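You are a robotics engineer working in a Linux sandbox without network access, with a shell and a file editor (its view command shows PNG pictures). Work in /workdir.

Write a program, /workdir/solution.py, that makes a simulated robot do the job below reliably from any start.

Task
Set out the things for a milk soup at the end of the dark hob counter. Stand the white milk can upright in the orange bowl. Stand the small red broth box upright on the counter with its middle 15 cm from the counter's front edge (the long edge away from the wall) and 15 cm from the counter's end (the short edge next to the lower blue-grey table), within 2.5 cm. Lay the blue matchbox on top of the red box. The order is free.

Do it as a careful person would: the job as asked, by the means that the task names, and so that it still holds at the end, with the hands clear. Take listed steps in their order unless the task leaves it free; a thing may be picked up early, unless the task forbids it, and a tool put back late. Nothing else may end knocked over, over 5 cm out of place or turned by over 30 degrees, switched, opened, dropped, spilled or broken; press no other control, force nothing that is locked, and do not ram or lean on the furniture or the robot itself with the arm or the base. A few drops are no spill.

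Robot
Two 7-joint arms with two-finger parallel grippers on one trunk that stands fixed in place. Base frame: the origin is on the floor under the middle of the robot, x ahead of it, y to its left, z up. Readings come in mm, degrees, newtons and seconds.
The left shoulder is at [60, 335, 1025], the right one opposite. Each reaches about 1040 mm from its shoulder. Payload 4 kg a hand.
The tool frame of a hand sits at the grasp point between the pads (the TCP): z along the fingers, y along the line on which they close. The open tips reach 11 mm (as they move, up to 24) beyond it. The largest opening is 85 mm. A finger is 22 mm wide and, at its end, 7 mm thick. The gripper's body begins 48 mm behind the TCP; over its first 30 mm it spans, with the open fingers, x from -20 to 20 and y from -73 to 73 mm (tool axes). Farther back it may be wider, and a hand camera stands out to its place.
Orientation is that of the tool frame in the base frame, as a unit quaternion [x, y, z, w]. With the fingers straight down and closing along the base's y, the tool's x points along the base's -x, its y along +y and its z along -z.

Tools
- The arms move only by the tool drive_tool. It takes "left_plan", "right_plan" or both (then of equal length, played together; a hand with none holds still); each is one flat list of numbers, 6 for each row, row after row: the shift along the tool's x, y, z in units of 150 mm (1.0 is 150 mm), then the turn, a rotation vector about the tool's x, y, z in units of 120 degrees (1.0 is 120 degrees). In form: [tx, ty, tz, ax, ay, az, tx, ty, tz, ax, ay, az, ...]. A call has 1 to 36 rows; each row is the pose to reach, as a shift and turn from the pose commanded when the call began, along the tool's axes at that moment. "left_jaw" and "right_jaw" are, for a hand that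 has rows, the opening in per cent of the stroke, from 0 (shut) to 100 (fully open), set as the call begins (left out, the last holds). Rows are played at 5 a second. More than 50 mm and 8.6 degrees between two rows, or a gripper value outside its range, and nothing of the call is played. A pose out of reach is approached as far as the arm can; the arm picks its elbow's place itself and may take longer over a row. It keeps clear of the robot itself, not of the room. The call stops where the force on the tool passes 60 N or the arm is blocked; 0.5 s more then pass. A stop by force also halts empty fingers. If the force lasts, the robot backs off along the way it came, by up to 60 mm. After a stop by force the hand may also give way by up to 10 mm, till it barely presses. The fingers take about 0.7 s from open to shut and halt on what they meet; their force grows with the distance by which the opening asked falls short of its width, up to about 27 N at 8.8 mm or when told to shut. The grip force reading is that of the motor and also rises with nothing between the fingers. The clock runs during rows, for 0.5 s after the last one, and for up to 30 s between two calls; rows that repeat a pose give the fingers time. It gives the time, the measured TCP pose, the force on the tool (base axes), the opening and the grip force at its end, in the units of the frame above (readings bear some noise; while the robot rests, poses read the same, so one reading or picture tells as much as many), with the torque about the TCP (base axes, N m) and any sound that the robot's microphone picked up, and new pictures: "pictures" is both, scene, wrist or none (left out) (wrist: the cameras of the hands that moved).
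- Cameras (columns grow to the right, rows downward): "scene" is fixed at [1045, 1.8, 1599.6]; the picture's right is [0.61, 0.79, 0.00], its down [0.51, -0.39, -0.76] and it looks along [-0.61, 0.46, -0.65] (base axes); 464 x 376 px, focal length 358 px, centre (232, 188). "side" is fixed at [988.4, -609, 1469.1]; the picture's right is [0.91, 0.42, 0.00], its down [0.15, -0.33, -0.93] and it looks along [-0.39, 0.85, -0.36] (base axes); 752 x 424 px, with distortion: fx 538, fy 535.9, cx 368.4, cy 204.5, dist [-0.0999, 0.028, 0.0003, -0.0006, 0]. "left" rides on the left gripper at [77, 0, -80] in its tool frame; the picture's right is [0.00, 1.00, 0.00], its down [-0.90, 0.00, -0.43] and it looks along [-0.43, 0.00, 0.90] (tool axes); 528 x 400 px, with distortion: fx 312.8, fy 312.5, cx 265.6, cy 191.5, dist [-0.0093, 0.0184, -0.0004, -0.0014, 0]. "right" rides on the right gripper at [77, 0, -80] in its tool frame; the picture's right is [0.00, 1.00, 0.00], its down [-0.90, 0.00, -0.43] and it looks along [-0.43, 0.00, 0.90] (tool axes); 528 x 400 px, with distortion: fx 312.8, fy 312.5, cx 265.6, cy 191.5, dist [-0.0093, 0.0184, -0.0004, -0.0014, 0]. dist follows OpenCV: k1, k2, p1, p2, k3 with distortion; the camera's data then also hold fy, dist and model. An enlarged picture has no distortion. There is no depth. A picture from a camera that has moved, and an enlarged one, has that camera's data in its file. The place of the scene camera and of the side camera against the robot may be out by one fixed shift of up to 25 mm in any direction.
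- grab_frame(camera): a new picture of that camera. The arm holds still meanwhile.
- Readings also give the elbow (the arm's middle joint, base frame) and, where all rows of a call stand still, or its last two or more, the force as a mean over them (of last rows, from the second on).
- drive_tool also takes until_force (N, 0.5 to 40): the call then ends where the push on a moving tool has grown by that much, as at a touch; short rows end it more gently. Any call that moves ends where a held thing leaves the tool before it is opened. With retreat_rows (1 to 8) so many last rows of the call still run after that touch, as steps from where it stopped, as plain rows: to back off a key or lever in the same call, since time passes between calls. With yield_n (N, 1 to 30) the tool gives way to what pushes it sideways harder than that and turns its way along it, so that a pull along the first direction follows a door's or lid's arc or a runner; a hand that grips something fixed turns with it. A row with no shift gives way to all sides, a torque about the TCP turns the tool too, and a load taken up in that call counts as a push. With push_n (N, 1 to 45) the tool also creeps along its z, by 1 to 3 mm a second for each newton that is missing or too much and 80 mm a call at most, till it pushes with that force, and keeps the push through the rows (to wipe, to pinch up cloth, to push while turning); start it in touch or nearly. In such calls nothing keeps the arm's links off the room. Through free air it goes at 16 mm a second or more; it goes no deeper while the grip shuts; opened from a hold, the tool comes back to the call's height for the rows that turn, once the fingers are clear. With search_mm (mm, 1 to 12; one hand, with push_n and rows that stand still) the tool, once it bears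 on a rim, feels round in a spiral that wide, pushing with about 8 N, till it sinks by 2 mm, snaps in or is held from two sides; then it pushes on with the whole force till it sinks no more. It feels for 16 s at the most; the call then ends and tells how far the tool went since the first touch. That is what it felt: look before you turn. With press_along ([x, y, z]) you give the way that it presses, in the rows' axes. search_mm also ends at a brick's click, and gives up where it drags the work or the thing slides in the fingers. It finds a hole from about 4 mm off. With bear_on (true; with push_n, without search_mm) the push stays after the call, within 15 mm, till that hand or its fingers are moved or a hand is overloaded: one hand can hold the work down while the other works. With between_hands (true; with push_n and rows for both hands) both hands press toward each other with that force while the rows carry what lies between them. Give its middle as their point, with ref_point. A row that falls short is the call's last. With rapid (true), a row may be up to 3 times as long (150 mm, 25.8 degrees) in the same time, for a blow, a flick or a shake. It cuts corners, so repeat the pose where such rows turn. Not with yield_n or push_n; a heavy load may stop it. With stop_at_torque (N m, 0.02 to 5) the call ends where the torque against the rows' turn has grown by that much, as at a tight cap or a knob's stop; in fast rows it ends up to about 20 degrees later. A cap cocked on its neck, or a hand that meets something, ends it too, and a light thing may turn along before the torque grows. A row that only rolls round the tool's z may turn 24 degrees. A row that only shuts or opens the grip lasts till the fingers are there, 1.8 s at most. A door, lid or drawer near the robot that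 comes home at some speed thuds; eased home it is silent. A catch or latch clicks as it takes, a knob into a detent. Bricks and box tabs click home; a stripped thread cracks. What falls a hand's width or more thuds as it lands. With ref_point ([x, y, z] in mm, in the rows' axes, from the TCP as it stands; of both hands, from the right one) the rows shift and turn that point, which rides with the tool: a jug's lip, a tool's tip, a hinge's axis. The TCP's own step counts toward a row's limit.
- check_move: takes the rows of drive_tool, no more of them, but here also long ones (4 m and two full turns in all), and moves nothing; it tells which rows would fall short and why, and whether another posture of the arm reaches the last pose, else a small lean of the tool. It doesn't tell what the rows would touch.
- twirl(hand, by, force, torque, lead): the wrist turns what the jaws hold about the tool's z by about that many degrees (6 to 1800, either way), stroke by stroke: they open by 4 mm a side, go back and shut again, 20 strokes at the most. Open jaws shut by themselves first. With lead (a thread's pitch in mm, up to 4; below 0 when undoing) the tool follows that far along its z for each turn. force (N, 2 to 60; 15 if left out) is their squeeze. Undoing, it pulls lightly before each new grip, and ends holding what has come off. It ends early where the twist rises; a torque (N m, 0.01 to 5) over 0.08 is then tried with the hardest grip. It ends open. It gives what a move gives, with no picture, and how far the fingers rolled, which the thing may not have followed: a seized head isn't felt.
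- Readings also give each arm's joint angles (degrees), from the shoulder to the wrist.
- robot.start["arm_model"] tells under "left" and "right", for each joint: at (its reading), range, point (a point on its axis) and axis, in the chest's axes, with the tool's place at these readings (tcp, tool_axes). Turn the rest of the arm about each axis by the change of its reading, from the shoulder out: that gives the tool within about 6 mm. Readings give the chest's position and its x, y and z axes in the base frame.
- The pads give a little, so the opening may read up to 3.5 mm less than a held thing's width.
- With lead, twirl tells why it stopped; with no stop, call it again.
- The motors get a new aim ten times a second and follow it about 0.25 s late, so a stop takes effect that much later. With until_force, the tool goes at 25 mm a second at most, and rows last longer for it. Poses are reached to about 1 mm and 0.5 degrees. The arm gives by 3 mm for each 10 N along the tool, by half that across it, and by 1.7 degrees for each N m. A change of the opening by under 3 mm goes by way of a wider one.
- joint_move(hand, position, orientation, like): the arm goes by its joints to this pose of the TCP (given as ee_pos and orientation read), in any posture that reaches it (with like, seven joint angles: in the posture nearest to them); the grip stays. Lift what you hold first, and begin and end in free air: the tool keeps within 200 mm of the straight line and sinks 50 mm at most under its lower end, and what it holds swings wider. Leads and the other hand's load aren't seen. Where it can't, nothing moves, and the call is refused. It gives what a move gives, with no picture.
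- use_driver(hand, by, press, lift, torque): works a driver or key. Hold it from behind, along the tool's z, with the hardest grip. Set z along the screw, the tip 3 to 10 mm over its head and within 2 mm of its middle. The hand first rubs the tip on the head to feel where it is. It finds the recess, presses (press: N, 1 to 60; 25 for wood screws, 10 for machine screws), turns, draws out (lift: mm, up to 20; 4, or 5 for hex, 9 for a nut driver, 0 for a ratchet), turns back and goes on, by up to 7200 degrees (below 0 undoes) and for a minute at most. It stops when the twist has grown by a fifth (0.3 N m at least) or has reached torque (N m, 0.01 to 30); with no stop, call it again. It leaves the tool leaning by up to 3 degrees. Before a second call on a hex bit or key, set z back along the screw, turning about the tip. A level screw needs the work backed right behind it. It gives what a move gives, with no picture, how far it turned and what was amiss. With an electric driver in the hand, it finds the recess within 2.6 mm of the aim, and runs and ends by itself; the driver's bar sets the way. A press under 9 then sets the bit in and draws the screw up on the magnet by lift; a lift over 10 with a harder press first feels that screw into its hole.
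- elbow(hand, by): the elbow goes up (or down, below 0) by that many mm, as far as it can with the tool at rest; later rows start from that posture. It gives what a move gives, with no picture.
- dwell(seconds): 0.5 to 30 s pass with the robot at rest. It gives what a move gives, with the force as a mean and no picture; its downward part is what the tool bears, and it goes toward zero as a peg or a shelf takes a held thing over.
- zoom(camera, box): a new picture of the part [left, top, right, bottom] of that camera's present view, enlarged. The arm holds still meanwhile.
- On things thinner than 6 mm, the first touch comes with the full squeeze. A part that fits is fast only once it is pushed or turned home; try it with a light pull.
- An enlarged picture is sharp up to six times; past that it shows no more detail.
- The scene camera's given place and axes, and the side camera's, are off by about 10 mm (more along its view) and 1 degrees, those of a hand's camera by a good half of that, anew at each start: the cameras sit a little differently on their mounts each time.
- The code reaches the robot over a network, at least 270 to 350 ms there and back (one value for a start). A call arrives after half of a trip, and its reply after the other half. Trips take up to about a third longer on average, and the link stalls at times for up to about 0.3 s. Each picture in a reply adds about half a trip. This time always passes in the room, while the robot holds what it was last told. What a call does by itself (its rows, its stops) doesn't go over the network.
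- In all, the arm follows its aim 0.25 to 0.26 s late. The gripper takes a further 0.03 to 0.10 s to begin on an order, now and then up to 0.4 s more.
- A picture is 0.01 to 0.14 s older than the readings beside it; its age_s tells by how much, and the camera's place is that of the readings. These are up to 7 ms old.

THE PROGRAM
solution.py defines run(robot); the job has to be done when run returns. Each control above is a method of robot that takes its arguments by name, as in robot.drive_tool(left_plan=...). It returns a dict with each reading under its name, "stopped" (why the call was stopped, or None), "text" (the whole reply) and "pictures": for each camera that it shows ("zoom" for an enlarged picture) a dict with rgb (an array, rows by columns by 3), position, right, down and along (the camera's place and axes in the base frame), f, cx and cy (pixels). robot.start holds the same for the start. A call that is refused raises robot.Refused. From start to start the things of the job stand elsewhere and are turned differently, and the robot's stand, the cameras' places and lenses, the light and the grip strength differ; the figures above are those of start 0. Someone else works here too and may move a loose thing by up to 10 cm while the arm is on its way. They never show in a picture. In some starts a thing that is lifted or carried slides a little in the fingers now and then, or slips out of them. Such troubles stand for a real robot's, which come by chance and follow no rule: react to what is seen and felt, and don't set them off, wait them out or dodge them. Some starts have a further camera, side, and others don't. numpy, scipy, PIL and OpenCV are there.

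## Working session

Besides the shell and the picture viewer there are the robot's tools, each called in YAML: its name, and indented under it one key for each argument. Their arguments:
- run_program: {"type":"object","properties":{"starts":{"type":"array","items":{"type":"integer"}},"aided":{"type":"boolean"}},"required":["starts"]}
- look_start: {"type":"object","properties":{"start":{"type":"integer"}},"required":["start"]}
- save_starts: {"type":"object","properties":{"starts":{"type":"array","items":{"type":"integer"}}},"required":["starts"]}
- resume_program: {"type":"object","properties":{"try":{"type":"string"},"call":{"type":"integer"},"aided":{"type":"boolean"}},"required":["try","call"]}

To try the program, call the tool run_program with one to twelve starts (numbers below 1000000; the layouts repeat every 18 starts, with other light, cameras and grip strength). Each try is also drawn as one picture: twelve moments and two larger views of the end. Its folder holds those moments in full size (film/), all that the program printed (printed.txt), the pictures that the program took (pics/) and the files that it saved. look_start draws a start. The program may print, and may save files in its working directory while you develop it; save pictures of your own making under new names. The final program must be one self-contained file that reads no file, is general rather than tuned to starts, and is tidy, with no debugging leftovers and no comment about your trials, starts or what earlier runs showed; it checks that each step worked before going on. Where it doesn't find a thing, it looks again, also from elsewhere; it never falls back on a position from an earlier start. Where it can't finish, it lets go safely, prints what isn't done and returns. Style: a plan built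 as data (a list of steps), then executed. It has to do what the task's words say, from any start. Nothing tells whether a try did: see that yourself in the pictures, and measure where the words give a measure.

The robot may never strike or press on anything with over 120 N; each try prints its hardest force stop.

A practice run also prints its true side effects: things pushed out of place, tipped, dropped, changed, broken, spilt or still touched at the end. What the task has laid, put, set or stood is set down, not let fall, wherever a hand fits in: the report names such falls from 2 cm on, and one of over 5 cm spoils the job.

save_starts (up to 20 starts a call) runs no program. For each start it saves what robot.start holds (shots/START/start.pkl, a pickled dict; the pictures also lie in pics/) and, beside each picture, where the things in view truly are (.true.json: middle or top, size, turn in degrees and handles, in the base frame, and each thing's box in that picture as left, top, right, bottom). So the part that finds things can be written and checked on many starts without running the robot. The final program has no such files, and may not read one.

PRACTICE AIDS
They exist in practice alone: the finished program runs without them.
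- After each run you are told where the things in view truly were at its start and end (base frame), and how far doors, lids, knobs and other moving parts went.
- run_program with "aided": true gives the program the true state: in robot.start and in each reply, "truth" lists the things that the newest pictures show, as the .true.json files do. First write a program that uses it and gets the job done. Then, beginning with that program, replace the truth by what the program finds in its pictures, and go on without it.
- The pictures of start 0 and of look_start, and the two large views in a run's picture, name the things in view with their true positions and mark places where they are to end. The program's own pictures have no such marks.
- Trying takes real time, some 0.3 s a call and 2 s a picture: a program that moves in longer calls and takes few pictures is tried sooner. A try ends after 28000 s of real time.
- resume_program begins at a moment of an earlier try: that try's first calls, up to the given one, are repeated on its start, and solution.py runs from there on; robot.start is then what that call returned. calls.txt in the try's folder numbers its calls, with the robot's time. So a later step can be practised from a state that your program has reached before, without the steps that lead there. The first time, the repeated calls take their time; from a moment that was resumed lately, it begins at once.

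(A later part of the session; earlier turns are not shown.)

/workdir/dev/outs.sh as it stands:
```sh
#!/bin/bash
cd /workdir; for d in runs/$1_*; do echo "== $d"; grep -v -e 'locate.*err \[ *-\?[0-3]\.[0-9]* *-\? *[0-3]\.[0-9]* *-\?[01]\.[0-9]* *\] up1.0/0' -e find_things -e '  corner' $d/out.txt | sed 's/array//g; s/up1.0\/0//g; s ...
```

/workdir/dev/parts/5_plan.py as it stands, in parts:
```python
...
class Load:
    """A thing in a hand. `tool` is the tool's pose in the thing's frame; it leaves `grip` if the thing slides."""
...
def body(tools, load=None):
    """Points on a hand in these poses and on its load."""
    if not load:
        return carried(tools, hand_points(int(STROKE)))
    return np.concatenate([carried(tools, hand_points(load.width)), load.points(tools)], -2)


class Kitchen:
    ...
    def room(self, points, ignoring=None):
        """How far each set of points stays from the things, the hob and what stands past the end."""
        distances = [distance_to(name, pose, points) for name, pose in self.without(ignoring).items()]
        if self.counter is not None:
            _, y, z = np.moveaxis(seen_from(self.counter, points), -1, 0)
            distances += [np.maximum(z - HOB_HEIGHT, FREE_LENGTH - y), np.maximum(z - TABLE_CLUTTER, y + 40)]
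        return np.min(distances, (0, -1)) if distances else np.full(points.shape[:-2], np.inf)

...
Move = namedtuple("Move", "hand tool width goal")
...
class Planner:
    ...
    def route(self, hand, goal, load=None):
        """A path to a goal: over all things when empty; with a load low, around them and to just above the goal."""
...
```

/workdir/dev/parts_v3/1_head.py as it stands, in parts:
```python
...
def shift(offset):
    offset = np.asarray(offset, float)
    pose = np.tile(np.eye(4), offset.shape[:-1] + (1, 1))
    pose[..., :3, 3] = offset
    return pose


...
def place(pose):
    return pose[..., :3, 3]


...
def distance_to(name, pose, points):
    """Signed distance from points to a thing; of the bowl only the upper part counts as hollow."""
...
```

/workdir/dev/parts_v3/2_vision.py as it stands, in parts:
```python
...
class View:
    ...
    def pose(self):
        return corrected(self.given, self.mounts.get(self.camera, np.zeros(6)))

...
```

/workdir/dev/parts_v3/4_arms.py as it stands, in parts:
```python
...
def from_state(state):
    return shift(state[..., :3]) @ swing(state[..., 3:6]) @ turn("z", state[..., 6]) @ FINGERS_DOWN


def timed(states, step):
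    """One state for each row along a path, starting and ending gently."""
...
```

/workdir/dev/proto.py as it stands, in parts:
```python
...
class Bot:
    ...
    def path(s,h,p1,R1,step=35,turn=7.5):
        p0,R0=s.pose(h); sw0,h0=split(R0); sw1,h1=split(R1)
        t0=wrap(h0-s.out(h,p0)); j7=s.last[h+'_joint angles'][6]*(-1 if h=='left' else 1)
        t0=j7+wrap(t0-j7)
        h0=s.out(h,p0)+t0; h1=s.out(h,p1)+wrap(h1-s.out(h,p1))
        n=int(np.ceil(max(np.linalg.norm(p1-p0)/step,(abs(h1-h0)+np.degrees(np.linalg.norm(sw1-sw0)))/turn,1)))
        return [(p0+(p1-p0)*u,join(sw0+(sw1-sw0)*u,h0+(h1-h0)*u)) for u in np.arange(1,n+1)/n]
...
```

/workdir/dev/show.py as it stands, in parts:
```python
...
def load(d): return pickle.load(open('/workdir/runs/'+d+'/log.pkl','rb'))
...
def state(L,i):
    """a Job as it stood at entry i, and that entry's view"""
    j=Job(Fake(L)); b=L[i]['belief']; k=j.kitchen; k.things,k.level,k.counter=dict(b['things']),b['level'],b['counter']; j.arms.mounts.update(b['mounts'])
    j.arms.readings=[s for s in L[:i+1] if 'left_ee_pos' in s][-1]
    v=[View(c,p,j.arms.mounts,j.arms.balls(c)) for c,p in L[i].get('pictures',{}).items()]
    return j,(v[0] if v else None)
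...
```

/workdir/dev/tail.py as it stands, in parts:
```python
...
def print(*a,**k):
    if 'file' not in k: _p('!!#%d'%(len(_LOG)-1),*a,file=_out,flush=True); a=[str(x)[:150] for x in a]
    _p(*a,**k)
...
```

run_program:
  starts: [41003,42005,43008,44001,45002,46007,47011,48004,49014]
  aided: true

```text
start 41003: the program ran to its end; ended at 707 s after 239 calls; force stops 0; side effects: none; picture: runs/023_start41003/film.png
truly, at the start (base frame, mm): evaporated milk can middle [819.0, -119.0, 950.0], turned -15.0 degrees; melamine bowl middle [608.0, -45.0, 931.0], turned -81.0 degrees; broth cube box middle [560.0, 72.0, 925.0], turned 180.0 degrees; hob counter end top top [620.0, -70.0, 900.0], turned 180.0 degrees; safety match box middle [392.0, 45.0, 908.0], turned -17.0 degrees
truly, at the end (base frame, mm): evaporated milk can middle [608.0, -44.0, 954.0], turned 3.0 degrees; melamine bowl middle [608.0, -45.0, 931.0], turned -81.0 degrees; broth cube box middle [482.0, -148.0, 925.0], turned -105.0 degrees; hob counter end top top [620.0, -70.0, 900.0], turned 180.0 degrees; safety match box middle [484.0, -148.0, 958.0], turned 75.0 degrees; far hob left knob middle [570.0, 588.0, 917.0], turned to 0.0 degrees (shut 0.0, open 160.0); far hob right knob middle [570.0, 491.0, 917.0], turned to 0.0 degrees (shut 0.0, open 160.0); utensil caddy middle [430.0, -670.0, 790.0], turned 180.0 degrees
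truly, parts that move: far hob right knob turns from 0 (shut) to 160 (open) degrees: 0 at the start, 0 to 0 on the way, 0 at the end; far hob left knob turns from 0 (shut) to 160 (open) degrees: 0 at the start, 0 to 0 on the way, 0 at the end
Setback in mess: the blue matchbox has moved
Done: the can stands in the bowl, the broth box on its spot and the matchbox lies on top.

start 42005: the program ran to its end; ended at 645 s after 217 calls; force stops 0; side effects: evap tipped; picture: runs/023_start42005/film.png
truly, at the start (base frame, mm): evaporated milk can middle [861.0, -127.0, 950.0], turned -3.0 degrees; melamine bowl middle [652.0, -178.0, 931.0], turned -66.0 degrees; broth cube box middle [548.0, 28.0, 925.0], turned -180.0 degrees; hob counter end top top [620.0, -70.0, 900.0], turned -180.0 degrees; safety match box middle [397.0, 8.0, 908.0], turned 159.0 degrees
truly, at the end (base frame, mm): evaporated milk can middle [652.0, -177.0, 954.0], turned -51.0 degrees; melamine bowl middle [652.0, -178.0, 931.0], turned -66.0 degrees; broth cube box middle [484.0, -149.0, 925.0], turned 135.0 degrees; hob counter end top top [620.0, -70.0, 900.0], turned -180.0 degrees; safety match box middle [484.0, -148.0, 958.0], turned 135.0 degrees; far hob left knob middle [570.0, 588.0, 917.0], turned to 0.0 degrees (shut 0.0, open 160.0); far hob right knob middle [570.0, 492.0, 917.0], turned to 0.0 degrees (shut 0.0, open 160.0); utensil caddy middle [430.0, -670.0, 790.0], turned -180.0 degrees
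truly, parts that move: far hob right knob turns from 0 (shut) to 160 (open) degrees: 0 at the start, 0 to 0 on the way, 0 at the end; far hob left knob turns from 0 (shut) to 160 (open) degrees: 0 at the start, 0 to 0 on the way, 0 at the end
Setback in put can bowl: the white milk can met something 16 mm too high
Done: the can stands in the bowl, the broth box on its spot and the matchbox lies on top.

start 43008: the program ran to its end; ended at 466 s after 164 calls; force stops 0; side effects: none; picture: runs/023_start43008/film.png
truly, at the start (base frame, mm): evaporated milk can middle [911.0, -61.0, 950.0], turned 8.0 degrees; melamine bowl middle [757.0, -63.0, 931.0], turned 11.0 degrees; broth cube box middle [637.0, 128.0, 925.0], turned 180.0 degrees; hob counter end top top [670.0, -20.0, 900.0], turned 180.0 degrees; safety match box middle [520.0, 113.0, 908.0], turned -78.0 degrees
truly, at the end (base frame, mm): evaporated milk can middle [756.0, -63.0, 954.0], turned 23.0 degrees; melamine bowl middle [756.0, -63.0, 931.0], turned 11.0 degrees; broth cube box middle [531.0, -97.0, 925.0], turned 15.0 degrees; hob counter end top top [670.0, -20.0, 900.0], turned 180.0 degrees; safety match box middle [528.0, -97.0, 958.0], turned -164.0 degrees; far hob right knob middle [620.0, 541.0, 917.0], turned to 0.0 degrees (shut 0.0, open 160.0); far hob left knob middle [620.0, 638.0, 917.0], turned to 0.0 degrees (shut 0.0, open 160.0); utensil caddy middle [480.0, -620.0, 790.0], turned 180.0 degrees
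truly, parts that move: far hob right knob turns from 0 (shut) to 160 (open) degrees: 0 at the start, 0 to 0 on the way, 0 at the end; far hob left knob turns from 0 (shut) to 160 (open) degrees: 0 at the start, 0 to 0 on the way, 0 at the end
Done: the can stands in the bowl, the broth box on its spot and the matchbox lies on top.

start 44001: the program ran to its end; ended at 513 s after 180 calls; force stops 0; side effects: none; picture: runs/023_start44001/film.png
truly, at the start (base frame, mm): evaporated milk can middle [887.0, 18.0, 950.0], turned -28.0 degrees; melamine bowl middle [725.0, -148.0, 931.0], turned -15.0 degrees; broth cube box middle [572.0, 149.0, 925.0], turned 180.0 degrees; hob counter end top top [670.0, -20.0, 900.0], turned 180.0 degrees; safety match box middle [455.0, 145.0, 908.0], turned 64.0 degrees
truly, at the end (base frame, mm): evaporated milk can middle [723.0, -147.0, 954.0], turned -54.0 degrees; melamine bowl middle [724.0, -148.0, 931.0], turned -15.0 degrees; broth cube box middle [534.0, -98.0, 925.0], turned 135.0 degrees; hob counter end top top [670.0, -20.0, 900.0], turned 180.0 degrees; safety match box middle [533.0, -98.0, 958.0], turned -45.0 degrees; far hob right knob middle [620.0, 541.0, 917.0], turned to 0.0 degrees (shut 0.0, open 160.0); utensil caddy middle [480.0, -620.0, 790.0], turned 180.0 degrees
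truly, parts that move: far hob right knob turns from 0 (shut) to 160 (open) degrees: 0 at the start, 0 to 0 on the way, 0 at the end
Setback in put can bowl: the white milk can has moved
Setback in put can bowl: dropped on purpose
Done: the can stands in the bowl, the broth box on its spot and the matchbox lies on top.

start 45002: the program ran to its end; ended at 498 s after 172 calls; force stops 0; side effects: none; picture: runs/023_start45002/film.png
truly, at the start (base frame, mm): evaporated milk can middle [913.0, -34.0, 950.0], turned -41.0 degrees; melamine bowl middle [713.0, -65.0, 931.0], turned -2.0 degrees; broth cube box middle [616.0, 123.0, 925.0], turned -180.0 degrees; hob counter end top top [670.0, 30.0, 900.0], turned -180.0 degrees; safety match box middle [518.0, 103.0, 908.0], turned 120.0 degrees
truly, at the end (base frame, mm): evaporated milk can middle [723.0, -43.0, 954.0], turned -69.0 degrees; melamine bowl middle [723.0, -43.0, 931.0], turned -6.0 degrees; broth cube box middle [531.0, -48.0, 925.0], turned -120.0 degrees; hob counter end top top [670.0, 30.0, 900.0], turned -180.0 degrees; safety match box middle [530.0, -46.0, 958.0], turned 59.0 degrees; far hob right knob middle [620.0, 592.0, 917.0], turned to 0.0 degrees (shut 0.0, open 160.0); far hob left knob middle [620.0, 688.0, 917.0], turned to 0.0 degrees (shut 0.0, open 160.0); utensil caddy middle [480.0, -570.0, 790.0], turned -180.0 degrees
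truly, parts that move: far hob right knob turns from 0 (shut) to 160 (open) degrees: 0 at the start, 0 to 0 on the way, 0 at the end; far hob left knob turns from 0 (shut) to 160 (open) degrees: 0 at the start, 0 to 0 on the way, 0 at the end
Setback in put can bowl: dropped on purpose
The right arm keeps its posture: it found no way there; nothing moved
Done: the can stands in the bowl, the broth box on its spot and the matchbox lies on top.

start 46007: the program ran to its end; ended at 575 s after 197 calls; force stops 0; side effects: none; picture: runs/023_start46007/film.png
truly, at the start (base frame, mm): evaporated milk can middle [819.0, -119.0, 950.0], turned -15.0 degrees; melamine bowl middle [608.0, -45.0, 931.0], turned -81.0 degrees; broth cube box middle [560.0, 72.0, 925.0], turned 180.0 degrees; hob counter end top top [620.0, -70.0, 900.0], turned 180.0 degrees; safety match box middle [392.0, 45.0, 908.0], turned -17.0 degrees
truly, at the end (base frame, mm): evaporated milk can middle [605.0, -46.0, 954.0], turned 0.0 degrees; melamine bowl middle [606.0, -45.0, 931.0], turned -81.0 degrees; broth cube box middle [483.0, -148.0, 925.0], turned -105.0 degrees; hob counter end top top [620.0, -70.0, 900.0], turned 180.0 degrees; safety match box middle [483.0, -149.0, 958.0], turned -105.0 degrees; far hob left knob middle [570.0, 588.0, 917.0], turned to 0.0 degrees (shut 0.0, open 160.0); far hob right knob middle [570.0, 491.0, 917.0], turned to 0.0 degrees (shut 0.0, open 160.0); utensil caddy middle [430.0, -670.0, 790.0], turned 180.0 degrees
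truly, parts that move: far hob right knob turns from 0 (shut) to 160 (open) degrees: 0 at the start, 0 to 0 on the way, 0 at the end; far hob left knob turns from 0 (shut) to 160 (open) degrees: 0 at the start, 0 to 0 on the way, 0 at the end
Setback in put can bowl: the white milk can has moved
Setback in put match broth: dropped on purpose
Done: the can stands in the bowl, the broth box on its spot and the matchbox lies on top.

start 47011: the program ran to its end; ended at 500 s after 174 calls; force stops 0; side effects: none; picture: runs/023_start47011/film.png
truly, at the start (base frame, mm): evaporated milk can middle [802.0, -195.0, 950.0], turned -95.0 degrees; melamine bowl middle [623.0, -90.0, 931.0], turned 87.0 degrees; broth cube box middle [589.0, 61.0, 925.0], turned -180.0 degrees; hob counter end top top [620.0, -20.0, 900.0], turned -180.0 degrees; safety match box middle [498.0, 47.0, 908.0], turned 72.0 degrees; agar powder box middle [800.0, 50.0, 950.0], turned -180.0 degrees
truly, at the end (base frame, mm): evaporated milk can middle [621.0, -88.0, 954.0], turned -85.0 degrees; melamine bowl middle [622.0, -89.0, 931.0], turned 86.0 degrees; broth cube box middle [479.0, -101.0, 925.0], turned -135.0 degrees; safety match box middle [479.0, -102.0, 958.0], turned 44.0 degrees; far hob right knob middle [570.0, 542.0, 917.0], turned to 0.0 degrees (shut 0.0, open 160.0); far hob left knob middle [570.0, 638.0, 917.0], turned to 0.0 degrees (shut 0.0, open 160.0); utensil caddy middle [430.0, -620.0, 790.0], turned -180.0 degrees
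truly, parts that move: far hob right knob turns from 0 (shut) to 160 (open) degrees: 0 at the start, 0 to 0 on the way, 0 at the end; far hob left knob turns from 0 (shut) to 160 (open) degrees: 0 at the start, 0 to 0 on the way, 0 at the end
Setback in put broth spot: dropped on purpose
Setback in put match broth: the blue matchbox has moved
Done: the can stands in the bowl, the broth box on its spot and the matchbox lies on top.

start 48004: the program ran to its end; ended at 1451 s after 533 calls; force stops 0; side effects: evap tipped; bowl tipped; bowl was pushed out of place; broth was dropped, not set down; broth cube box was let fall 6 cm into its place; picture: runs/023_start48004/film.png
truly, at the start (base frame, mm): evaporated milk can middle [774.0, -112.0, 950.0], turned -38.0 degrees; melamine bowl middle [623.0, 0.0, 931.0], turned 180.0 degrees; broth cube box middle [554.0, 129.0, 925.0], turned 180.0 degrees; hob counter end top top [620.0, 30.0, 900.0], turned 180.0 degrees; safety match box middle [469.0, 152.0, 908.0], turned 143.0 degrees
truly, at the end (base frame, mm): evaporated milk can middle [504.0, 18.0, 940.0], turned -33.0 degrees; melamine bowl middle [529.0, 55.0, 949.0], turned 167.0 degrees; broth cube box middle [478.0, -58.0, 925.0], turned -31.0 degrees; hob counter end top top [620.0, 30.0, 900.0], turned 180.0 degrees; safety match box middle [642.0, -109.0, 908.0], turned -60.0 degrees; far hob right knob middle [570.0, 591.0, 917.0], turned to 0.0 degrees (shut 0.0, open 160.0); far hob left knob middle [570.0, 688.0, 917.0], turned to 0.0 degrees (shut 0.0, open 160.0); utensil caddy middle [430.0, -570.0, 790.0], turned 180.0 degrees; mesh food cover middle [740.0, -630.0, 868.0], turned 180.0 degrees
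truly, parts that move: far hob right knob turns from 0 (shut) to 160 (open) degrees: 0 at the start, 0 to 0 on the way, 0 at the end; far hob left knob turns from 0 (shut) to 160 (open) degrees: 0 at the start, 0 to 0 on the way, 0 at the end
Setback in put can bowl: the white milk can has moved
Setback in put can bowl: dropped on purpose
Setback in put match broth: there is no safe way to take the blue matchbox
Setback in put match broth: the red broth box was not found
Setback in put match broth: there is no safe way to take the blue matchbox
Setback in put match broth: there is no safe way to take the blue matchbox
Setback in put match broth: there is no safe way to take the blue matchbox
Setback in put match broth: there is no safe way to take the blue matchbox
Setback in put match broth: there is no safe way to take the blue matchbox
Setback in put match broth: there is no safe way to take the blue matchbox
Setback in put can bowl: the orange bowl was not found
Setback in put can bowl: the orange bowl was not found
Setback in put can bowl: the orange bowl was not found
Setback in put can bowl: the orange bowl was not found
Setback in put can bowl: the orange bowl was not found
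Setback in put can bowl: the orange bowl was not found
Setback in put can bowl: the orange bowl was not found
Setback in put can bowl: the orange bowl was not found
Not done: put match broth
Not done: put can bowl

start 49014: the program ran to its end; ended at 521 s after 181 calls; force stops 0; side effects: none; picture: runs/023_start49014/film.png
truly, at the start (base frame, mm): evaporated milk can middle [864.0, 567.0, 950.0], turned -55.0 degrees; melamine bowl middle [710.0, 434.0, 931.0], turned -79.0 degrees; broth cube box middle [539.0, 569.0, 925.0], turned -135.0 degrees; hob counter end top top [523.0, 424.0, 900.0], turned -135.0 degrees; safety match box middle [462.0, 525.0, 908.0], turned -85.0 degrees
truly, at the end (base frame, mm): evaporated milk can middle [709.0, 435.0, 954.0], turned -36.0 degrees; melamine bowl middle [710.0, 435.0, 931.0], turned -79.0 degrees; broth cube box middle [483.0, 270.0, 925.0], turned 165.0 degrees; hob counter end top top [523.0, 424.0, 900.0], turned -135.0 degrees; safety match box middle [482.0, 269.0, 958.0], turned 165.0 degrees; agar powder box middle [645.0, 716.0, 950.0], turned -135.0 degrees; wok turner middle [681.0, 747.0, 1492.0], turned -45.0 degrees
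truly, parts that move: far hob right knob turns from 0 (shut) to 160 (open) degrees: 0 at the start, 0 to 0 on the way, 0 at the end; far hob left knob turns from 0 (shut) to 160 (open) degrees: 0 at the start, 0 to 0 on the way, 0 at the end
Setback in put can bowl: the white milk can has moved
Done: the can stands in the bowl, the broth box on its spot and the matchbox lies on top.
```

```bash
cd /workdir; dev/outs.sh 023 | awk '/^==/{p=($2~/42005|48004/)} p' | cut -c1-170 | head -170
```

```text
== runs/023_start42005
#9 t32 locate ('bowl', 'left', 'err [ 6.1 -1.2  0. ] ') 
#11 t37 locate ('broth', 'left', 'err [ 6.1 -1.   0. ] ') 
#13 t43 locate ('match', 'left', 'err [ 3.3 -6.7  0. ] ') 
#40 t135 calibrate (['left', 'right'], 15, '901.7') 
#53 t183 find_corner corner err [2.5 1.5 1.7] 0.0 
#64 t232 feel_counter ('899.7',  [('bowl', 'err [-1.1  0.7 -0.3] '), ('broth', 'err [-1.5  0.1 -0.3] '), ('match', 'err [-0.6  0.9 -0.3] '), ('agar', 'err [-1.3  0.5 -0.3
#66 t241 best_move can right w74 tilt 68>-22 off [-2.8  0.  33.1] strain 0.2 1.7 crowd 2.4 1.2 
#74 t259 watch_load ('can', 'slid 0', 'err [-2.6  0.   1.4] ') 
#77 t271 watch_load ('can', 'slid 0', 'err [-1.5  0.7  2.8] up0.0/90') 
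#80 t278 watch_load ('can', 'slid 0', 'err [-1.5  0.6  2.5] up-0.0/90') 
#80 t278 lower 2.8 
---- messed can
#90 t309 locate ('can', 'left', 'err [ 0.2  0.5 -0.3] up-0.0/90') 
#90 t309 best_move can None 
#90 t309 best_move can None 
#90 t309 best_move can left w74 tilt 30>30 off [ -2.6   0.  -33.5] strain 0.0 0.3 crowd 2.0 0.0 
#98 t330 watch_load ('can', 'slid 0', 'err [-2.2  0.9  1. ] up-0.0/87') 
#100 t339 watch_load ('can', 'slid 0', 'err [-0.5  2.3  1.4] up0.0/88') 
#102 t342 watch_load ('can', 'slid 0', 'err [-0.9  1.4  0.9] up-0.0/88') 
!!#102 Setback in put can bowl: the white milk can met something 16 mm too high
#104 t352 watch_load ('can', 'slid 0', 'err [-1.8  0.9  1.3] up-0.0/88') 
#107 t360 watch_load ('can', 'slid 0', 'err [-0.9  1.1  0.9] up0.0/88') 
#107 t360 lower 2.2 
#111 t373 recover  
#115 t383 locate ('can', 'left', 'err [-1.2  0.5 -0.3] up-0.0/90') 
#115 t383 best_move can None 
#115 t383 best_move can None 
#115 t383 best_move can left w74 tilt 30>30 off [ -2.6   0.  -33.5] strain 0.0 0.3 crowd 4.5 0.0 
#123 t405 watch_load ('can', 'slid 0', 'err [-1.9  1.9  1.4] up0.0/90') 
#125 t414 watch_load ('can', 'slid 0', 'err [0.3 3.4 1.5] up-0.0/90') 
#128 t421 watch_load ('can', 'slid 0', 'err [0.3 2.5 0.9] up0.0/90') 
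#128 t421 lower 1.2 
#134 t437 locate ('can', 'left', 'err [ 0.   1.5 -0.3] up-0.0/90') 
#134 t437 best_move can left w74 tilt -22>68 off [-2.8  0.  25.1] strain 0.1 0.0 crowd 1.0 1.0 
#143 t458 watch_load ('can', 'slid 0', 'err [ 0.2 -0.1  0.8] up0.0/90') 
#143 t458 stopover 163 from goal, 163 from start 
#145 t465 watch_load ('can', 'slid 0', 'err [-1.1  1.1  0.5] up1.0/180') 
#148 t474 watch_load ('can', 'slid 0', 'err [-0.9  1.1  0.3] up1.0/180') 
#151 t480 watch_load ('can', 'slid 0', 'err [-0.5  1.   0.8] up1.0/180') 
#151 t480 lower 1.1 
#157 t494 locate ('can', 'left', 'err [-1.1  0.7 -0.3] up1.0/180') 
#159 t500 best_move broth left w30 tilt 10>10 off [-0.8  0.   4.4] strain 0.1 0.0 crowd 0.0 0.0 
#167 t518 watch_load ('broth', 'slid 0', 'err [-0.7 -0.4  0.2] ') 
#169 t523 watch_load ('broth', 'slid 0', 'err [-0.2  0.9 -0.4] ') 
#172 t529 watch_load ('broth', 'slid 0', 'err [-0.9  1.1 -0.1] ') 
#172 t529 lower 0.1 
#180 t547 best_move match right w36 tilt -0>-0 off [ 0. -0. 24.] strain 0.2 0.2 crowd 0.0 1.8 
#191 t579 watch_load ('match', 'slid 0', 'err [ 0.1 -0.2 -2.6] ') 
#191 t579 stopover 101 from goal, 72 from start 
#193 t583 watch_load ('match', 'slid 0', 'err [-0.1 -0.3 -2.2] up1.0/1') 
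#196 t590 watch_load ('match', 'slid 0', 'err [ 0.3 -0.4 -2.5] ') 
#199 t596 watch_load ('match', 'slid 0', 'err [-0.2 -0.  -2.1] up1.0/1') 
#199 t596 lower -1.8 
#210 t624 locate ('can', 'left', 'err [-1.8  0.4 -0.3] up1.0/180') 
!!#217 Done: the can stands in the bowl, the broth box on its spot and the matchbox lies on top.
peak MB 291 cpu 118
== runs/023_start48004
#39 t118 calibrate (['left', 'right'], 15, '898.0') 
#45 t141 find_corner corner err [ 2.5  0.5 -2. ] 0.0 
#52 t170 locate ('can', 'right', 'err [ 2.  -0.8 -2. ] ') 
#58 t196 feel_counter ('900.0',  [('bowl', 'err [ 0.3 -0.1 -0. ] '), ('broth', 'err [ 0.4  0.1 -0. ] '), ('match', 'err [-0.3  0.4 -0. ] '), ('agar', 'err [ 0.8  0.3 -0. 
#62 t209 best_move can left w74 tilt 45>45 off [-1.5  1.5 22.1] strain 0.0 0.1 crowd 0.0 0.0 
!!#65 Setback in put can bowl: the white milk can has moved
#67 t224 recover  
#73 t239 best_move can right w74 tilt 30>30 off [-1.5  0.  18.6] strain 0.3 0.0 crowd 0.0 0.0 
#82 t257 watch_load ('can', 'slid 0', 'err [-0.3  0.3  1.7] ') 
#82 t257 stopover 142 from goal, 102 from start 
#84 t262 watch_load ('can', 'slid 0', 'err [-0.1  0.2  1.4] up1.0/1') 
---- dropped can 70
!!#89 Setback in put can bowl: dropped on purpose
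#90 t280 recover  
#98 t303 best_move can left w74 tilt 30>30 off [-1.3  0.8 18.6] strain 0.0 0.0 crowd 0.0 0.0 
#107 t323 watch_load ('can', 'slid 0', 'err [ 0.7 -0.3  1.4] ') 
#107 t323 stopover 150 from goal, 75 from start 
#109 t327 watch_load ('can', 'slid 0', 'err [ 0.2 -0.2  1.5] ') 
#112 t336 watch_load ('can', 'slid 0', 'err [ 0.  -1.   1.1] ') 
#115 t342 watch_load ('can', 'slid 0', 'err [ 0.3 -1.1  1.6] ') 
#115 t342 lower 1.6 
#124 t369 best_move broth right w70 tilt 20>20 off [-0.  -6.7 18.3] strain 0.1 0.1 crowd 9.3 9.9 
#132 t389 watch_load ('broth', 'slid 0', 'err [-0.3 -1.  -0.7] ') 
#134 t397 watch_load ('broth', 'slid 22', 'err [  1.2  -2.4 -32.6] up1.0/2') 
#136 t399 watch_load ('broth', 'slid 29', 'err [  1.6  -1.9 -39.7] up1.0/2') 
#136 t399 lower 4.4 
#144 t424 locate ('broth', 'right', 'err [-0.4 -0.5 -0. ] up-0.0/90') 
#144 t424 best_move broth left w70 tilt -30>60 off [ -0.  -16.2  -1. ] strain 0.4 1.6 crowd 7.0 9.3 
#153 t453 watch_load ('broth', 'slid 0', 'err [-1.5 -2.   2.1] up0.0/90') 
#156 t464 watch_load ('broth', 'slid 0', 'err [-1.5 -1.5  0.4] up1.0/8') 
#159 t469 watch_load ('broth', 'slid 0', 'err [-1.  -1.2 -0.1] up1.0/8') 
#159 t469 lower 1.9 
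#170 t505 best_move match left w55 tilt -0>-0 off [ -0.  -18.   16.5] strain 0.2 0.3 crowd 0.0 6.9 
#180 t532 watch_load ('match', 'slid 0', 'err [0.3 1.3 0.2] ') 
#180 t532 stopover None 
#184 t542 watch_load ('match', 'slid 0', 'err [-1.1 -1.5 -0.1] up1.0/1') 
#187 t548 watch_load ('match', 'slid 0', 'err [-0.2 -1.5  0.5] up1.0/1') 
#187 t548 lower 0.5 
#195 t569 locate ('broth', 'left', 'err [-9.3 29.1 -0. ] ') 
#197 t575 best_move match None 
#197 t575 best_move match None 
!!#197 Setback in put match broth: there is no safe way to take the blue matchbox
#198 t587 recover  
!!#233 Setback in put match broth: the red broth box was not found
#234 t679 recover  
#241 t699 locate ('broth', 'left', 'err [-14.9  36.1  -0. ] ') 
#243 t703 best_move match None 
#243 t703 best_move match None 
!!#243 Setback in put match broth: there is no safe way to take the blue matchbox
#244 t715 recover  
#251 t735 locate ('broth', 'left', 'err [-14.9  35.1  -0. ] ') 
#253 t739 best_move match None 
#253 t739 best_move match None 
!!#253 Setback in put match broth: there is no safe way to take the blue matchbox
#254 t751 recover  
#267 t785 locate ('broth', 'left', 'err [-15.9  34.5  -0. ] ') 
#269 t789 best_move match None 
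#269 t789 best_move match None 
!!#269 Setback in put match broth: there is no safe way to take the blue matchbox
#270 t801 recover  
#277 t821 locate ('broth', 'left', 'err [-15.9  34.5  -0. ] ') 
#279 t825 best_move match None 
#279 t825 best_move match None 
!!#279 Setback in put match broth: there is no safe way to take the blue matchbox
#280 t837 recover  
#293 t872 locate ('broth', 'left', 'err [-15.2  35.8  -0. ] ') 
#295 t875 best_move match None 
#295 t875 best_move match None 
!!#295 Setback in put match broth: there is no safe way to take the blue matchbox
#296 t887 recover  
#302 t901 locate ('broth', 'left', 'err [-12.9  34.   -0. ] ') 
#304 t906 best_move match None 
#304 t906 best_move match None 
!!#304 Setback in put match broth: there is no safe way to take the blue matchbox
#305 t918 recover  
!!#328 Setback in put can bowl: the orange bowl was not found
#329 t973 recover  
!!#352 Setback in put can bowl: the orange bowl was not found
#354 t1030 recover  
!!#377 Setback in put can bowl: the orange bowl was not found
#378 t1084 recover  
!!#401 Setback in put can bowl: the orange bowl was not found
#403 t1142 recover  
!!#426 Setback in put can bowl: the orange bowl was not found
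#427 t1197 recover  
!!#450 Setback in put can bowl: the orange bowl was not found
#452 t1254 recover  
!!#475 Setback in put can bowl: the orange bowl was not found
#476 t1309 recover  
!!#499 Setback in put can bowl: the orange bowl was not found
#501 t1366 recover  
#508 t1386 locate ('broth', 'left', 'err [-14.7  34.5  -0. ] ') 
#510 t1390 best_move match right w55 tilt -0>-0 off [ -0.  -18.   16.5] strain 0.0 0.0 crowd 6.9 0.0 
#519 t1414 watch_load ('match', 'slid 0', 'err [ 0.1 -0.5 -0.1] ') 
#521 t1420 watch_load ('match', 'slid 0', 'err [-0.1 -0.  -0.4] ') 
#524 t1425 watch_load ('match', 'slid 0', 'err [-0.2  0.2 -0.7] ') 
#524 t1425 lower -0.7 
!!#533 Not done: put match broth
!!#533 Not done: put can bowl
peak MB 488 cpu 190
```

View /workdir/runs/023_start48004/film.png

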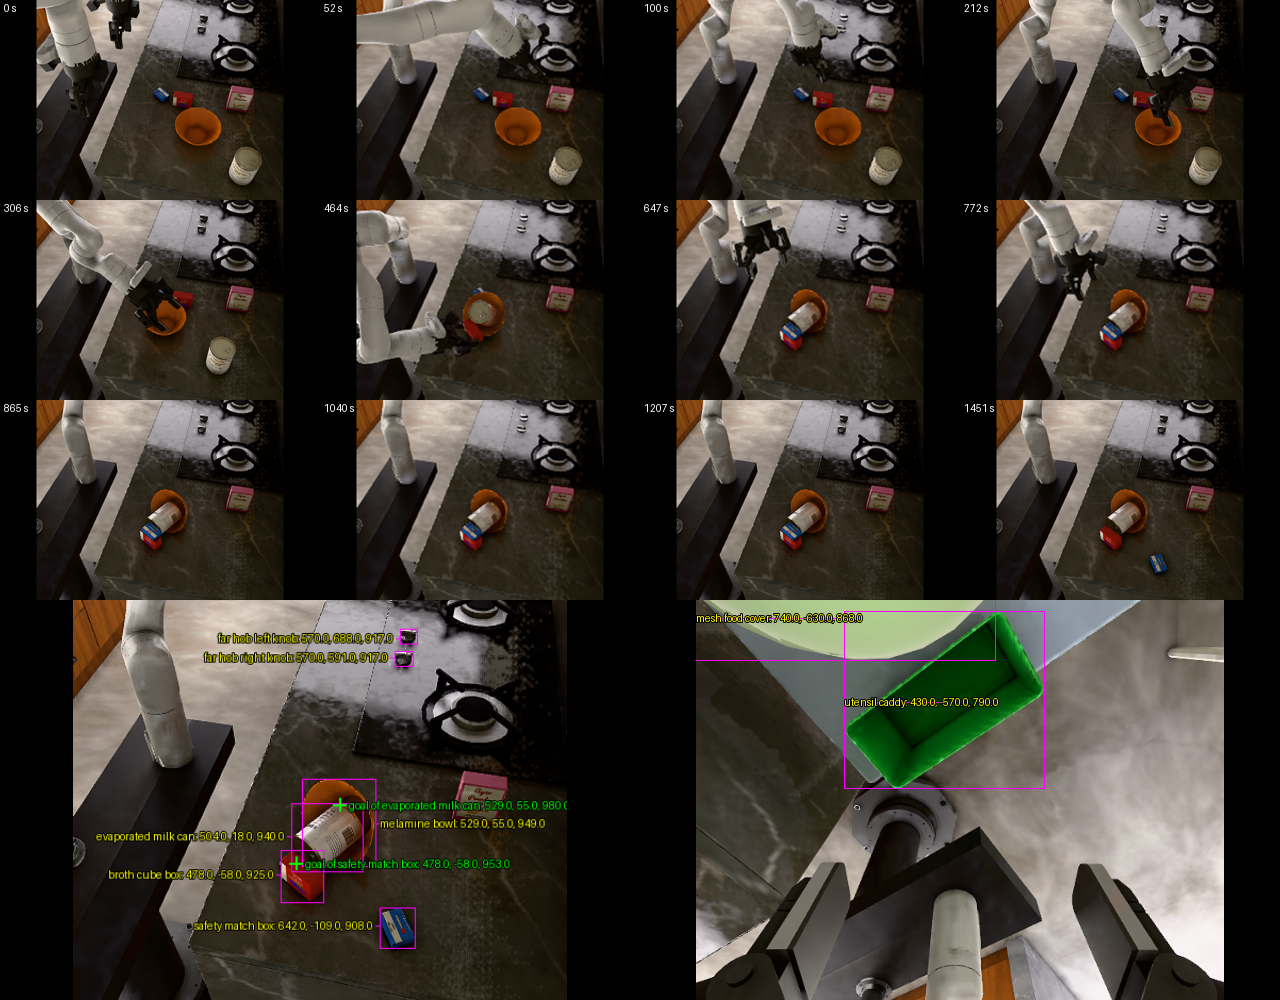

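```bash
cd /workdir; python - <<'E'
import sys; sys.path.insert(0,'dev')
from show import *
np.set_printoptions(precision=1,suppress=True,linewidth=220)
N={'evaporated milk can':'can','melamine bowl':'bowl','broth cube box':'broth','safety match box':'match'}
L=load('023_start48004'); prev={}
for i,r in enumerate(L[:200]):
    ch=[]
    for t in r.get('truth') or []:
        if t['name'] in N:
            c=([int(a) for a in t['centre']],t['yaw'],t['tilt'])
            if prev.get(t['name'])!=c: ch.append((N[t['name']],c))
            prev[t['name']]=c
    if 84<=i<=92 or 128<=i<=140 or 178<=i<=197:
        s=''
        if 'left_ee_pos' in r:
            h='right' if i<142 else 'left'
            s=(r[h+'_ee_pos'],r[h+'_finger_gap'],r[h+'_contact_force'],(r['stopped'] or '')[:30],r.get('sound'))
        print(i,r['stack'][-4:-1],s,ch)
E
python dev/show.py 023_start48004:132,134,136,156,180,184,187,191,193,195
```

```text
84 ['bring_over', 'g', 'watch_load']  []
85 ['_transfer', 'transfer', 'load_onto']  []
86 ['transfer', 'load_onto', '_bring'] ([678.1, -43.0, 1086.9], 74.1, [0.3, 1.5, -4.7], '', None) [('can', ([680, -42, 1067], -7.0, 1))]
87 ['_bring', 'set_jaws', 'move'] ([677.4, -42.9, 1087.0], 85.3, [-0.6, 0.7, -0.4], '', None) [('can', ([701, -93, 950], -8.0, 0)), ('bowl', ([506, 14, 931], -172.0, 0))]
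88 ['load_onto', '_bring', 'move'] ([678.5, -43.7, 1147.0], 85.3, [0.0, 0.0, 0.1], '', None) []
89 ['_bring', 'set_jaws', 'move'] ([678.4, -43.8, 1147.2], 0.0, [0.8, -0.4, 0.3], '', None) []
90 ['recover', 'clear_hands', 'park'] ([412.4, -582.1, 1159.6], 0.0, [0.1, -0.2, -0.3], '', None) []
91 ['locate', 'look', 'travel'] ([412.5, -581.9, 1159.7], 0.0, [0.4, -0.1, -1.1], '', None) []
92 ['g', 'locate', 'look']  []
128 ['_transfer', 'transfer', 'pick']  []
129 ['pick', 'set_jaws', 'move'] ([552.5, 121.6, 942.1], 69.0, [-0.1, 1.2, 0.0], '', None) [('broth', ([552, 129, 925], -180.0, 0))]
130 ['_transfer', 'transfer', 'pick']  []
131 ['transfer', 'pick', 'move'] ([553.7, 121.4, 964.6], 69.0, [-0.1, 0.4, -0.5], '', None) [('broth', ([554, 129, 947], -180.0, 0))]
132 ['pick', 'g', 'watch_load']  []
133 ['transfer', '_bring', 'bring_over'] ([482.5, -57.6, 975.7], 69.0, [-1.5, -4.4, 9.9], '', None) [('can', ([500, 2, 980], -37.0, 14)), ('bowl', ([502, 3, 946], -175.0, 29)), ('broth', ([484, -53, 968], 165.0, 2))]
134 ['bring_over', 'g', 'watch_load']  [('broth', ([484, -52, 968], 165.0, 2))]
135 ['g', 'lower', 'move'] ([482.6, -57.2, 976.7], 69.0, [-0.4, -0.8, 4.3], 'stopped in row 3 (right hand):', None) [('can', ([501, 3, 979], -37.0, 14)), ('bowl', ([502, 5, 946], -175.0, 28)), ('broth', ([484, -52, 969], 165.0, 2))]
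136 ['lower', 'g', 'watch_load']  []
137 ['let_go', 'set_jaws', 'move'] ([482.9, -57.1, 976.6], 85.3, [0.0, 0.1, -0.6], '', None) [('can', ([514, 30, 954], -35.0, 0)), ('bowl', ([513, 30, 931], -171.0, 0)), ('broth', ([473, -86, 915], 147.0, 90))]
138 ['transfer', 'let_go', 'move'] ([477.7, -72.9, 1057.0], 85.3, [-0.3, 0.3, 0.1], '', None) []
139 ['locate', 'look', 'travel'] ([460.5, -171.0, 1075.9], 85.3, [-0.5, -0.8, -0.5], '', None) []
140 ['g', 'locate', 'look']  []
178 ['transfer', 'load_onto', 'pick']  []
179 ['load_onto', 'pick', 'move'] ([481.2, 165.7, 945.7], 54.3, [0.4, -0.1, -0.2], '', None) [('match', ([470, 150, 929], 143.0, 0))]
180 ['pick', 'g', 'watch_load']  []
181 ['_transfer', 'transfer', 'load_onto']  [('match', ([469, 150, 929], 143.0, 0))]
182 ['load_onto', '_bring', 'bring_over'] ([416.7, 28.1, 1011.9], 54.3, [0.6, -0.3, 0.1], '', None) [('bowl', ([514, 38, 949], -178.0, 61)), ('match', ([405, 43, 995], 38.0, 0))]
183 ['load_onto', '_bring', 'bring_over'] ([468.1, -69.7, 989.3], 54.3, [0.2, 0.2, 0.5], '', None) [('can', ([504, 18, 940], -33.0, 91)), ('bowl', ([529, 55, 949], 167.0, 62)), ('broth', ([478, -58, 925], -31.0, 0)), ('match', ([479, -53, 973], -32.0, 1))]
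184 ['bring_over', 'g', 'watch_load']  []
185 ['g', 'lower', 'move'] ([469.6, -71.4, 984.5], 54.3, [0.0, 0.2, -0.8], '', None) [('match', ([480, -55, 968], -33.0, 1))]
186 ['g', 'lower', 'move'] ([470.2, -70.6, 975.1], 54.3, [-0.6, -0.5, 0.4], 'stopped in row 11 (left hand):', None) [('match', ([480, -54, 958], -32.0, 1))]
187 ['lower', 'g', 'watch_load']  []
188 ['let_go', 'set_jaws', 'move'] ([470.2, -70.6, 975.2], 73.4, [-0.5, 0.7, -0.5], '', None) [('match', ([480, -54, 958], -32.0, 0))]
189 ['transfer', 'let_go', 'move'] ([469.8, -70.9, 1060.4], 73.4, [-0.6, -0.5, 0.2], '', None) []
190 ['locate', 'look', 'travel'] ([412.5, 9.5, 1092.2], 85.3, [0.1, -0.6, -0.5], '', None) []
191 ['g', 'locate', 'look']  []
192 ['locate', 'look', 'travel'] ([458.8, 120.2, 1051.9], 85.3, [0.8, 0.7, -0.3], '', None) []
193 ['g', 'locate', 'look']  []
194 ['locate', 'look', 'travel'] ([431.1, 109.1, 1057.6], 85.3, [0.0, 0.8, -0.7], '', None) []
195 ['g', 'locate', 'look']  []
196 ['locate', 'look', 'travel'] ([413.1, 9.4, 1126.5], 85.3, [0.0, -0.2, 0.6], '', None) []
197 ['g', 'locate', 'look']  []
```

View /workdir/pics/t1.png

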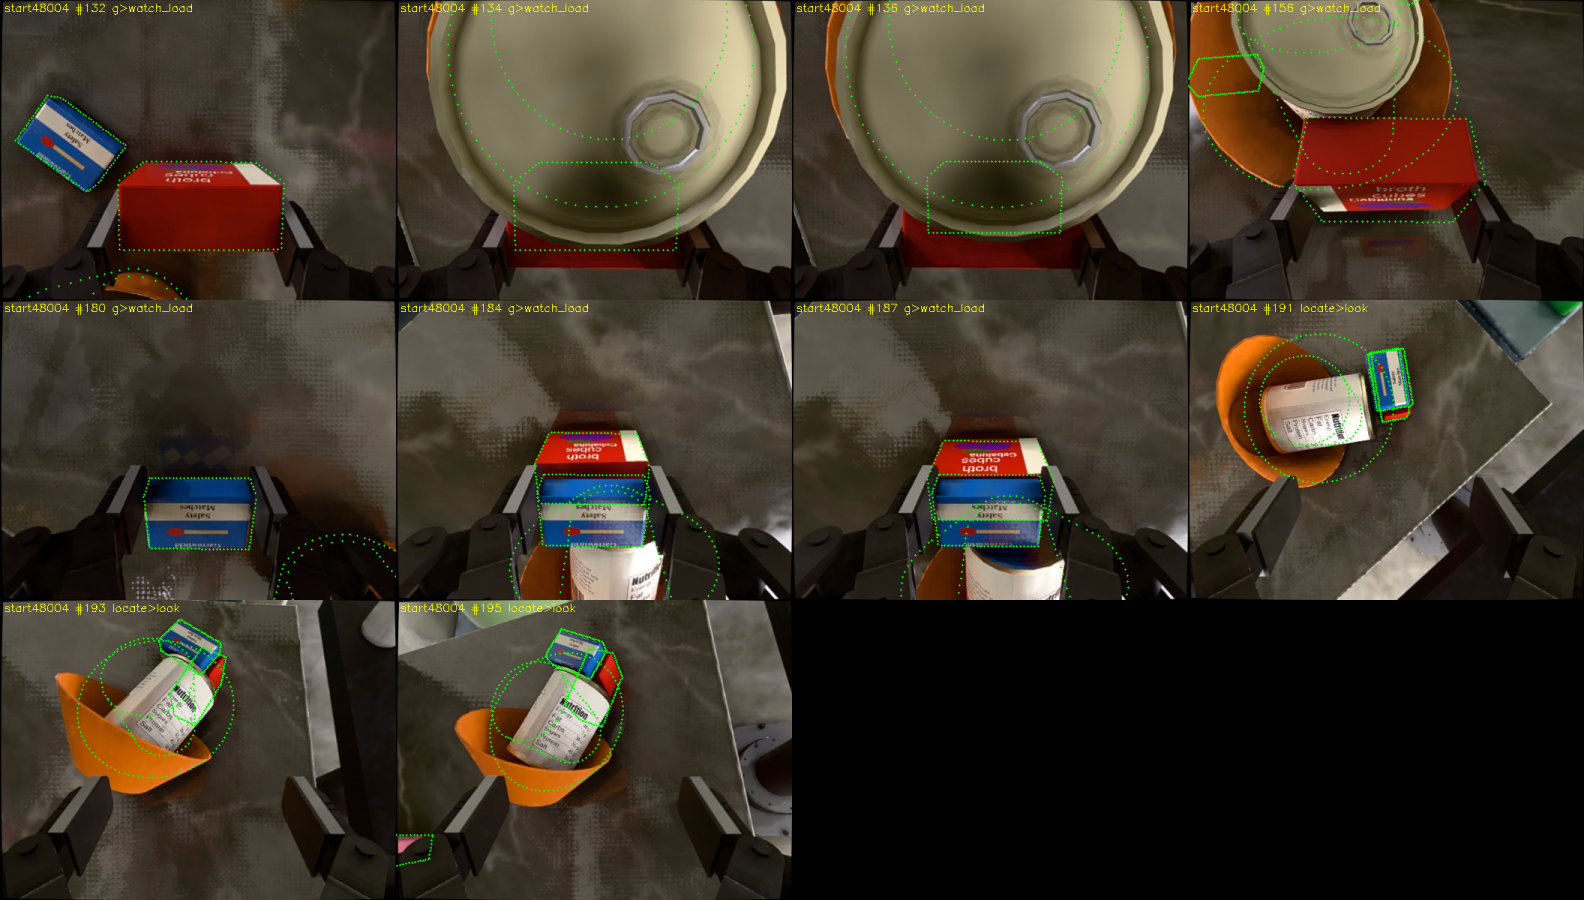

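```bash
cd /workdir; python - <<'E'
import sys; sys.path.insert(0,'dev')
from show import *
np.set_printoptions(precision=1,suppress=True,linewidth=220)
L=load('023_start48004')
j,v=state(L,180); k=j.kitchen
print({n:place(p) for n,p in k.things.items()})
tool=j.arms.pose('left'); j2,_=state(L,187); end=j2.arms.pose('left')
ld=Load('match',Move('left',np.linalg.inv(k.things['match'])@tool,55,None),None,None)
path=j.planner.route('left',end,ld); P=from_state(timed(path,10))
true={'can':shift((514,30,954)),'bowl':shift((513,30,931))}
for n in true:
    print(n,'believed clearance %.0f'%distance_to(n,k.things[n],body(P,ld)).min(),'true clearance %.0f'%distance_to(n,true[n],body(P,ld)).min())
L=load('023_start42005')
for i in range(98,104):
    r=L[i]
    if 'left_ee_pos' in r: print(i,r['stack'][-3:],r['left_ee_pos'],r['left_contact_force'],r['stopped'])
j,v=state(L,102); print({n:place(p) for n,p in j.kitchen.things.items()}, j.kitchen.room(body(j.arms.pose('left')),'can'))
E
grep -h "Setback" runs/*/printed.txt | sed 's/[0-9]\+/N/g' | cut -c1-90 | sort | uniq -c | sort -rn | head -40
python dev/show.py 023_start42005:57,59,88,90,102,134,157,210
```

```text
{'bowl': array([505.7,  17.2, 931. ]), 'broth': array([479. , -55.2, 925. ]), 'match': array([470.3, 151.3, 929.2]), 'agar': array([753.8, 150.3, 950. ]), 'can': array([505.9,  17.2, 954. ])}
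can believed clearance 15 true clearance 23
bowl believed clearance 3 true clearance 3
99 ['_bring', 'bring_over', 'drive'] [431.8, 105.8, 985.8] [0.4, -0.4, -5.1] None
101 ['lower', 'move', 'drive'] [431.5, 102.9, 955.5] [-0.5, -0.8, -4.8] stopped in row 11 (left hand): the force on the tool changed by as much as was asked; the commanded pose now lies on the row's line, as far along as the tool got
103 ['_bring', 'bring_over', 'drive'] [664.4, -44.0, 985.9] [-0.5, -0.9, -4.7] None
{'bowl': array([ 650.9, -177.1,  930.7]), 'broth': array([546.5,  28.1, 924.7]), 'match': array([396.4,   8.9, 907.7]), 'agar': array([798.7,   2.5, 949.7]), 'can': array([431.1,  69.4, 952.9])} 25.682357799228498
     22 Setback in put can bowl: the white milk can has moved
     22 Setback in find_corner: the counter's corner was not found
     18 Setback in put broth spot: nothing took the weight of the red broth box
     15 Setback in put broth spot: the red broth box has moved
     14 Setback in put match broth: there is no safe way to take the blue matchbox
      8 Setback in put can bowl: the orange bowl was not found
      8 Setback in feel_counter: the left hand fell short by N mm and N degrees
      7 Setback in put can bowl: there is no safe way to take the white milk can
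      7 Setback in put can bowl: the white milk can slid in the fingers
      6 Setback in put match broth: the blue matchbox has moved
      6 Setback in put can bowl: dropped on purpose
      5 Setback in put match broth: dropped on purpose
      5 Setback in put can bowl: the right hand was stopped: stopped in row N (right hand): the he
      4 Setback in put can bowl: the white milk can met something N mm too high
      3 Setback in put match broth: the right hand was stopped: stopped in row N (right hand): the
      3 Setback in put broth spot: dropped on purpose
      2 Setback in put can bowl: the right hand fell short by N mm and N degrees
      1 Setback in put match broth: the red broth box was not found
      1 Setback in put match broth: the red broth box has moved
      1 Setback in put can bowl: the left hand was stopped: stopped in row N (left hand): the held
      1 Setback in put can bowl: the fingers did not get hold of the white milk can
      1 Setback in put broth spot: the fingers met something on the way to the red broth box
      1 Setback in mess: the white milk can has moved
      1 Setback in mess: the red broth box has moved
      1 Setback in mess: the blue matchbox has moved
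```

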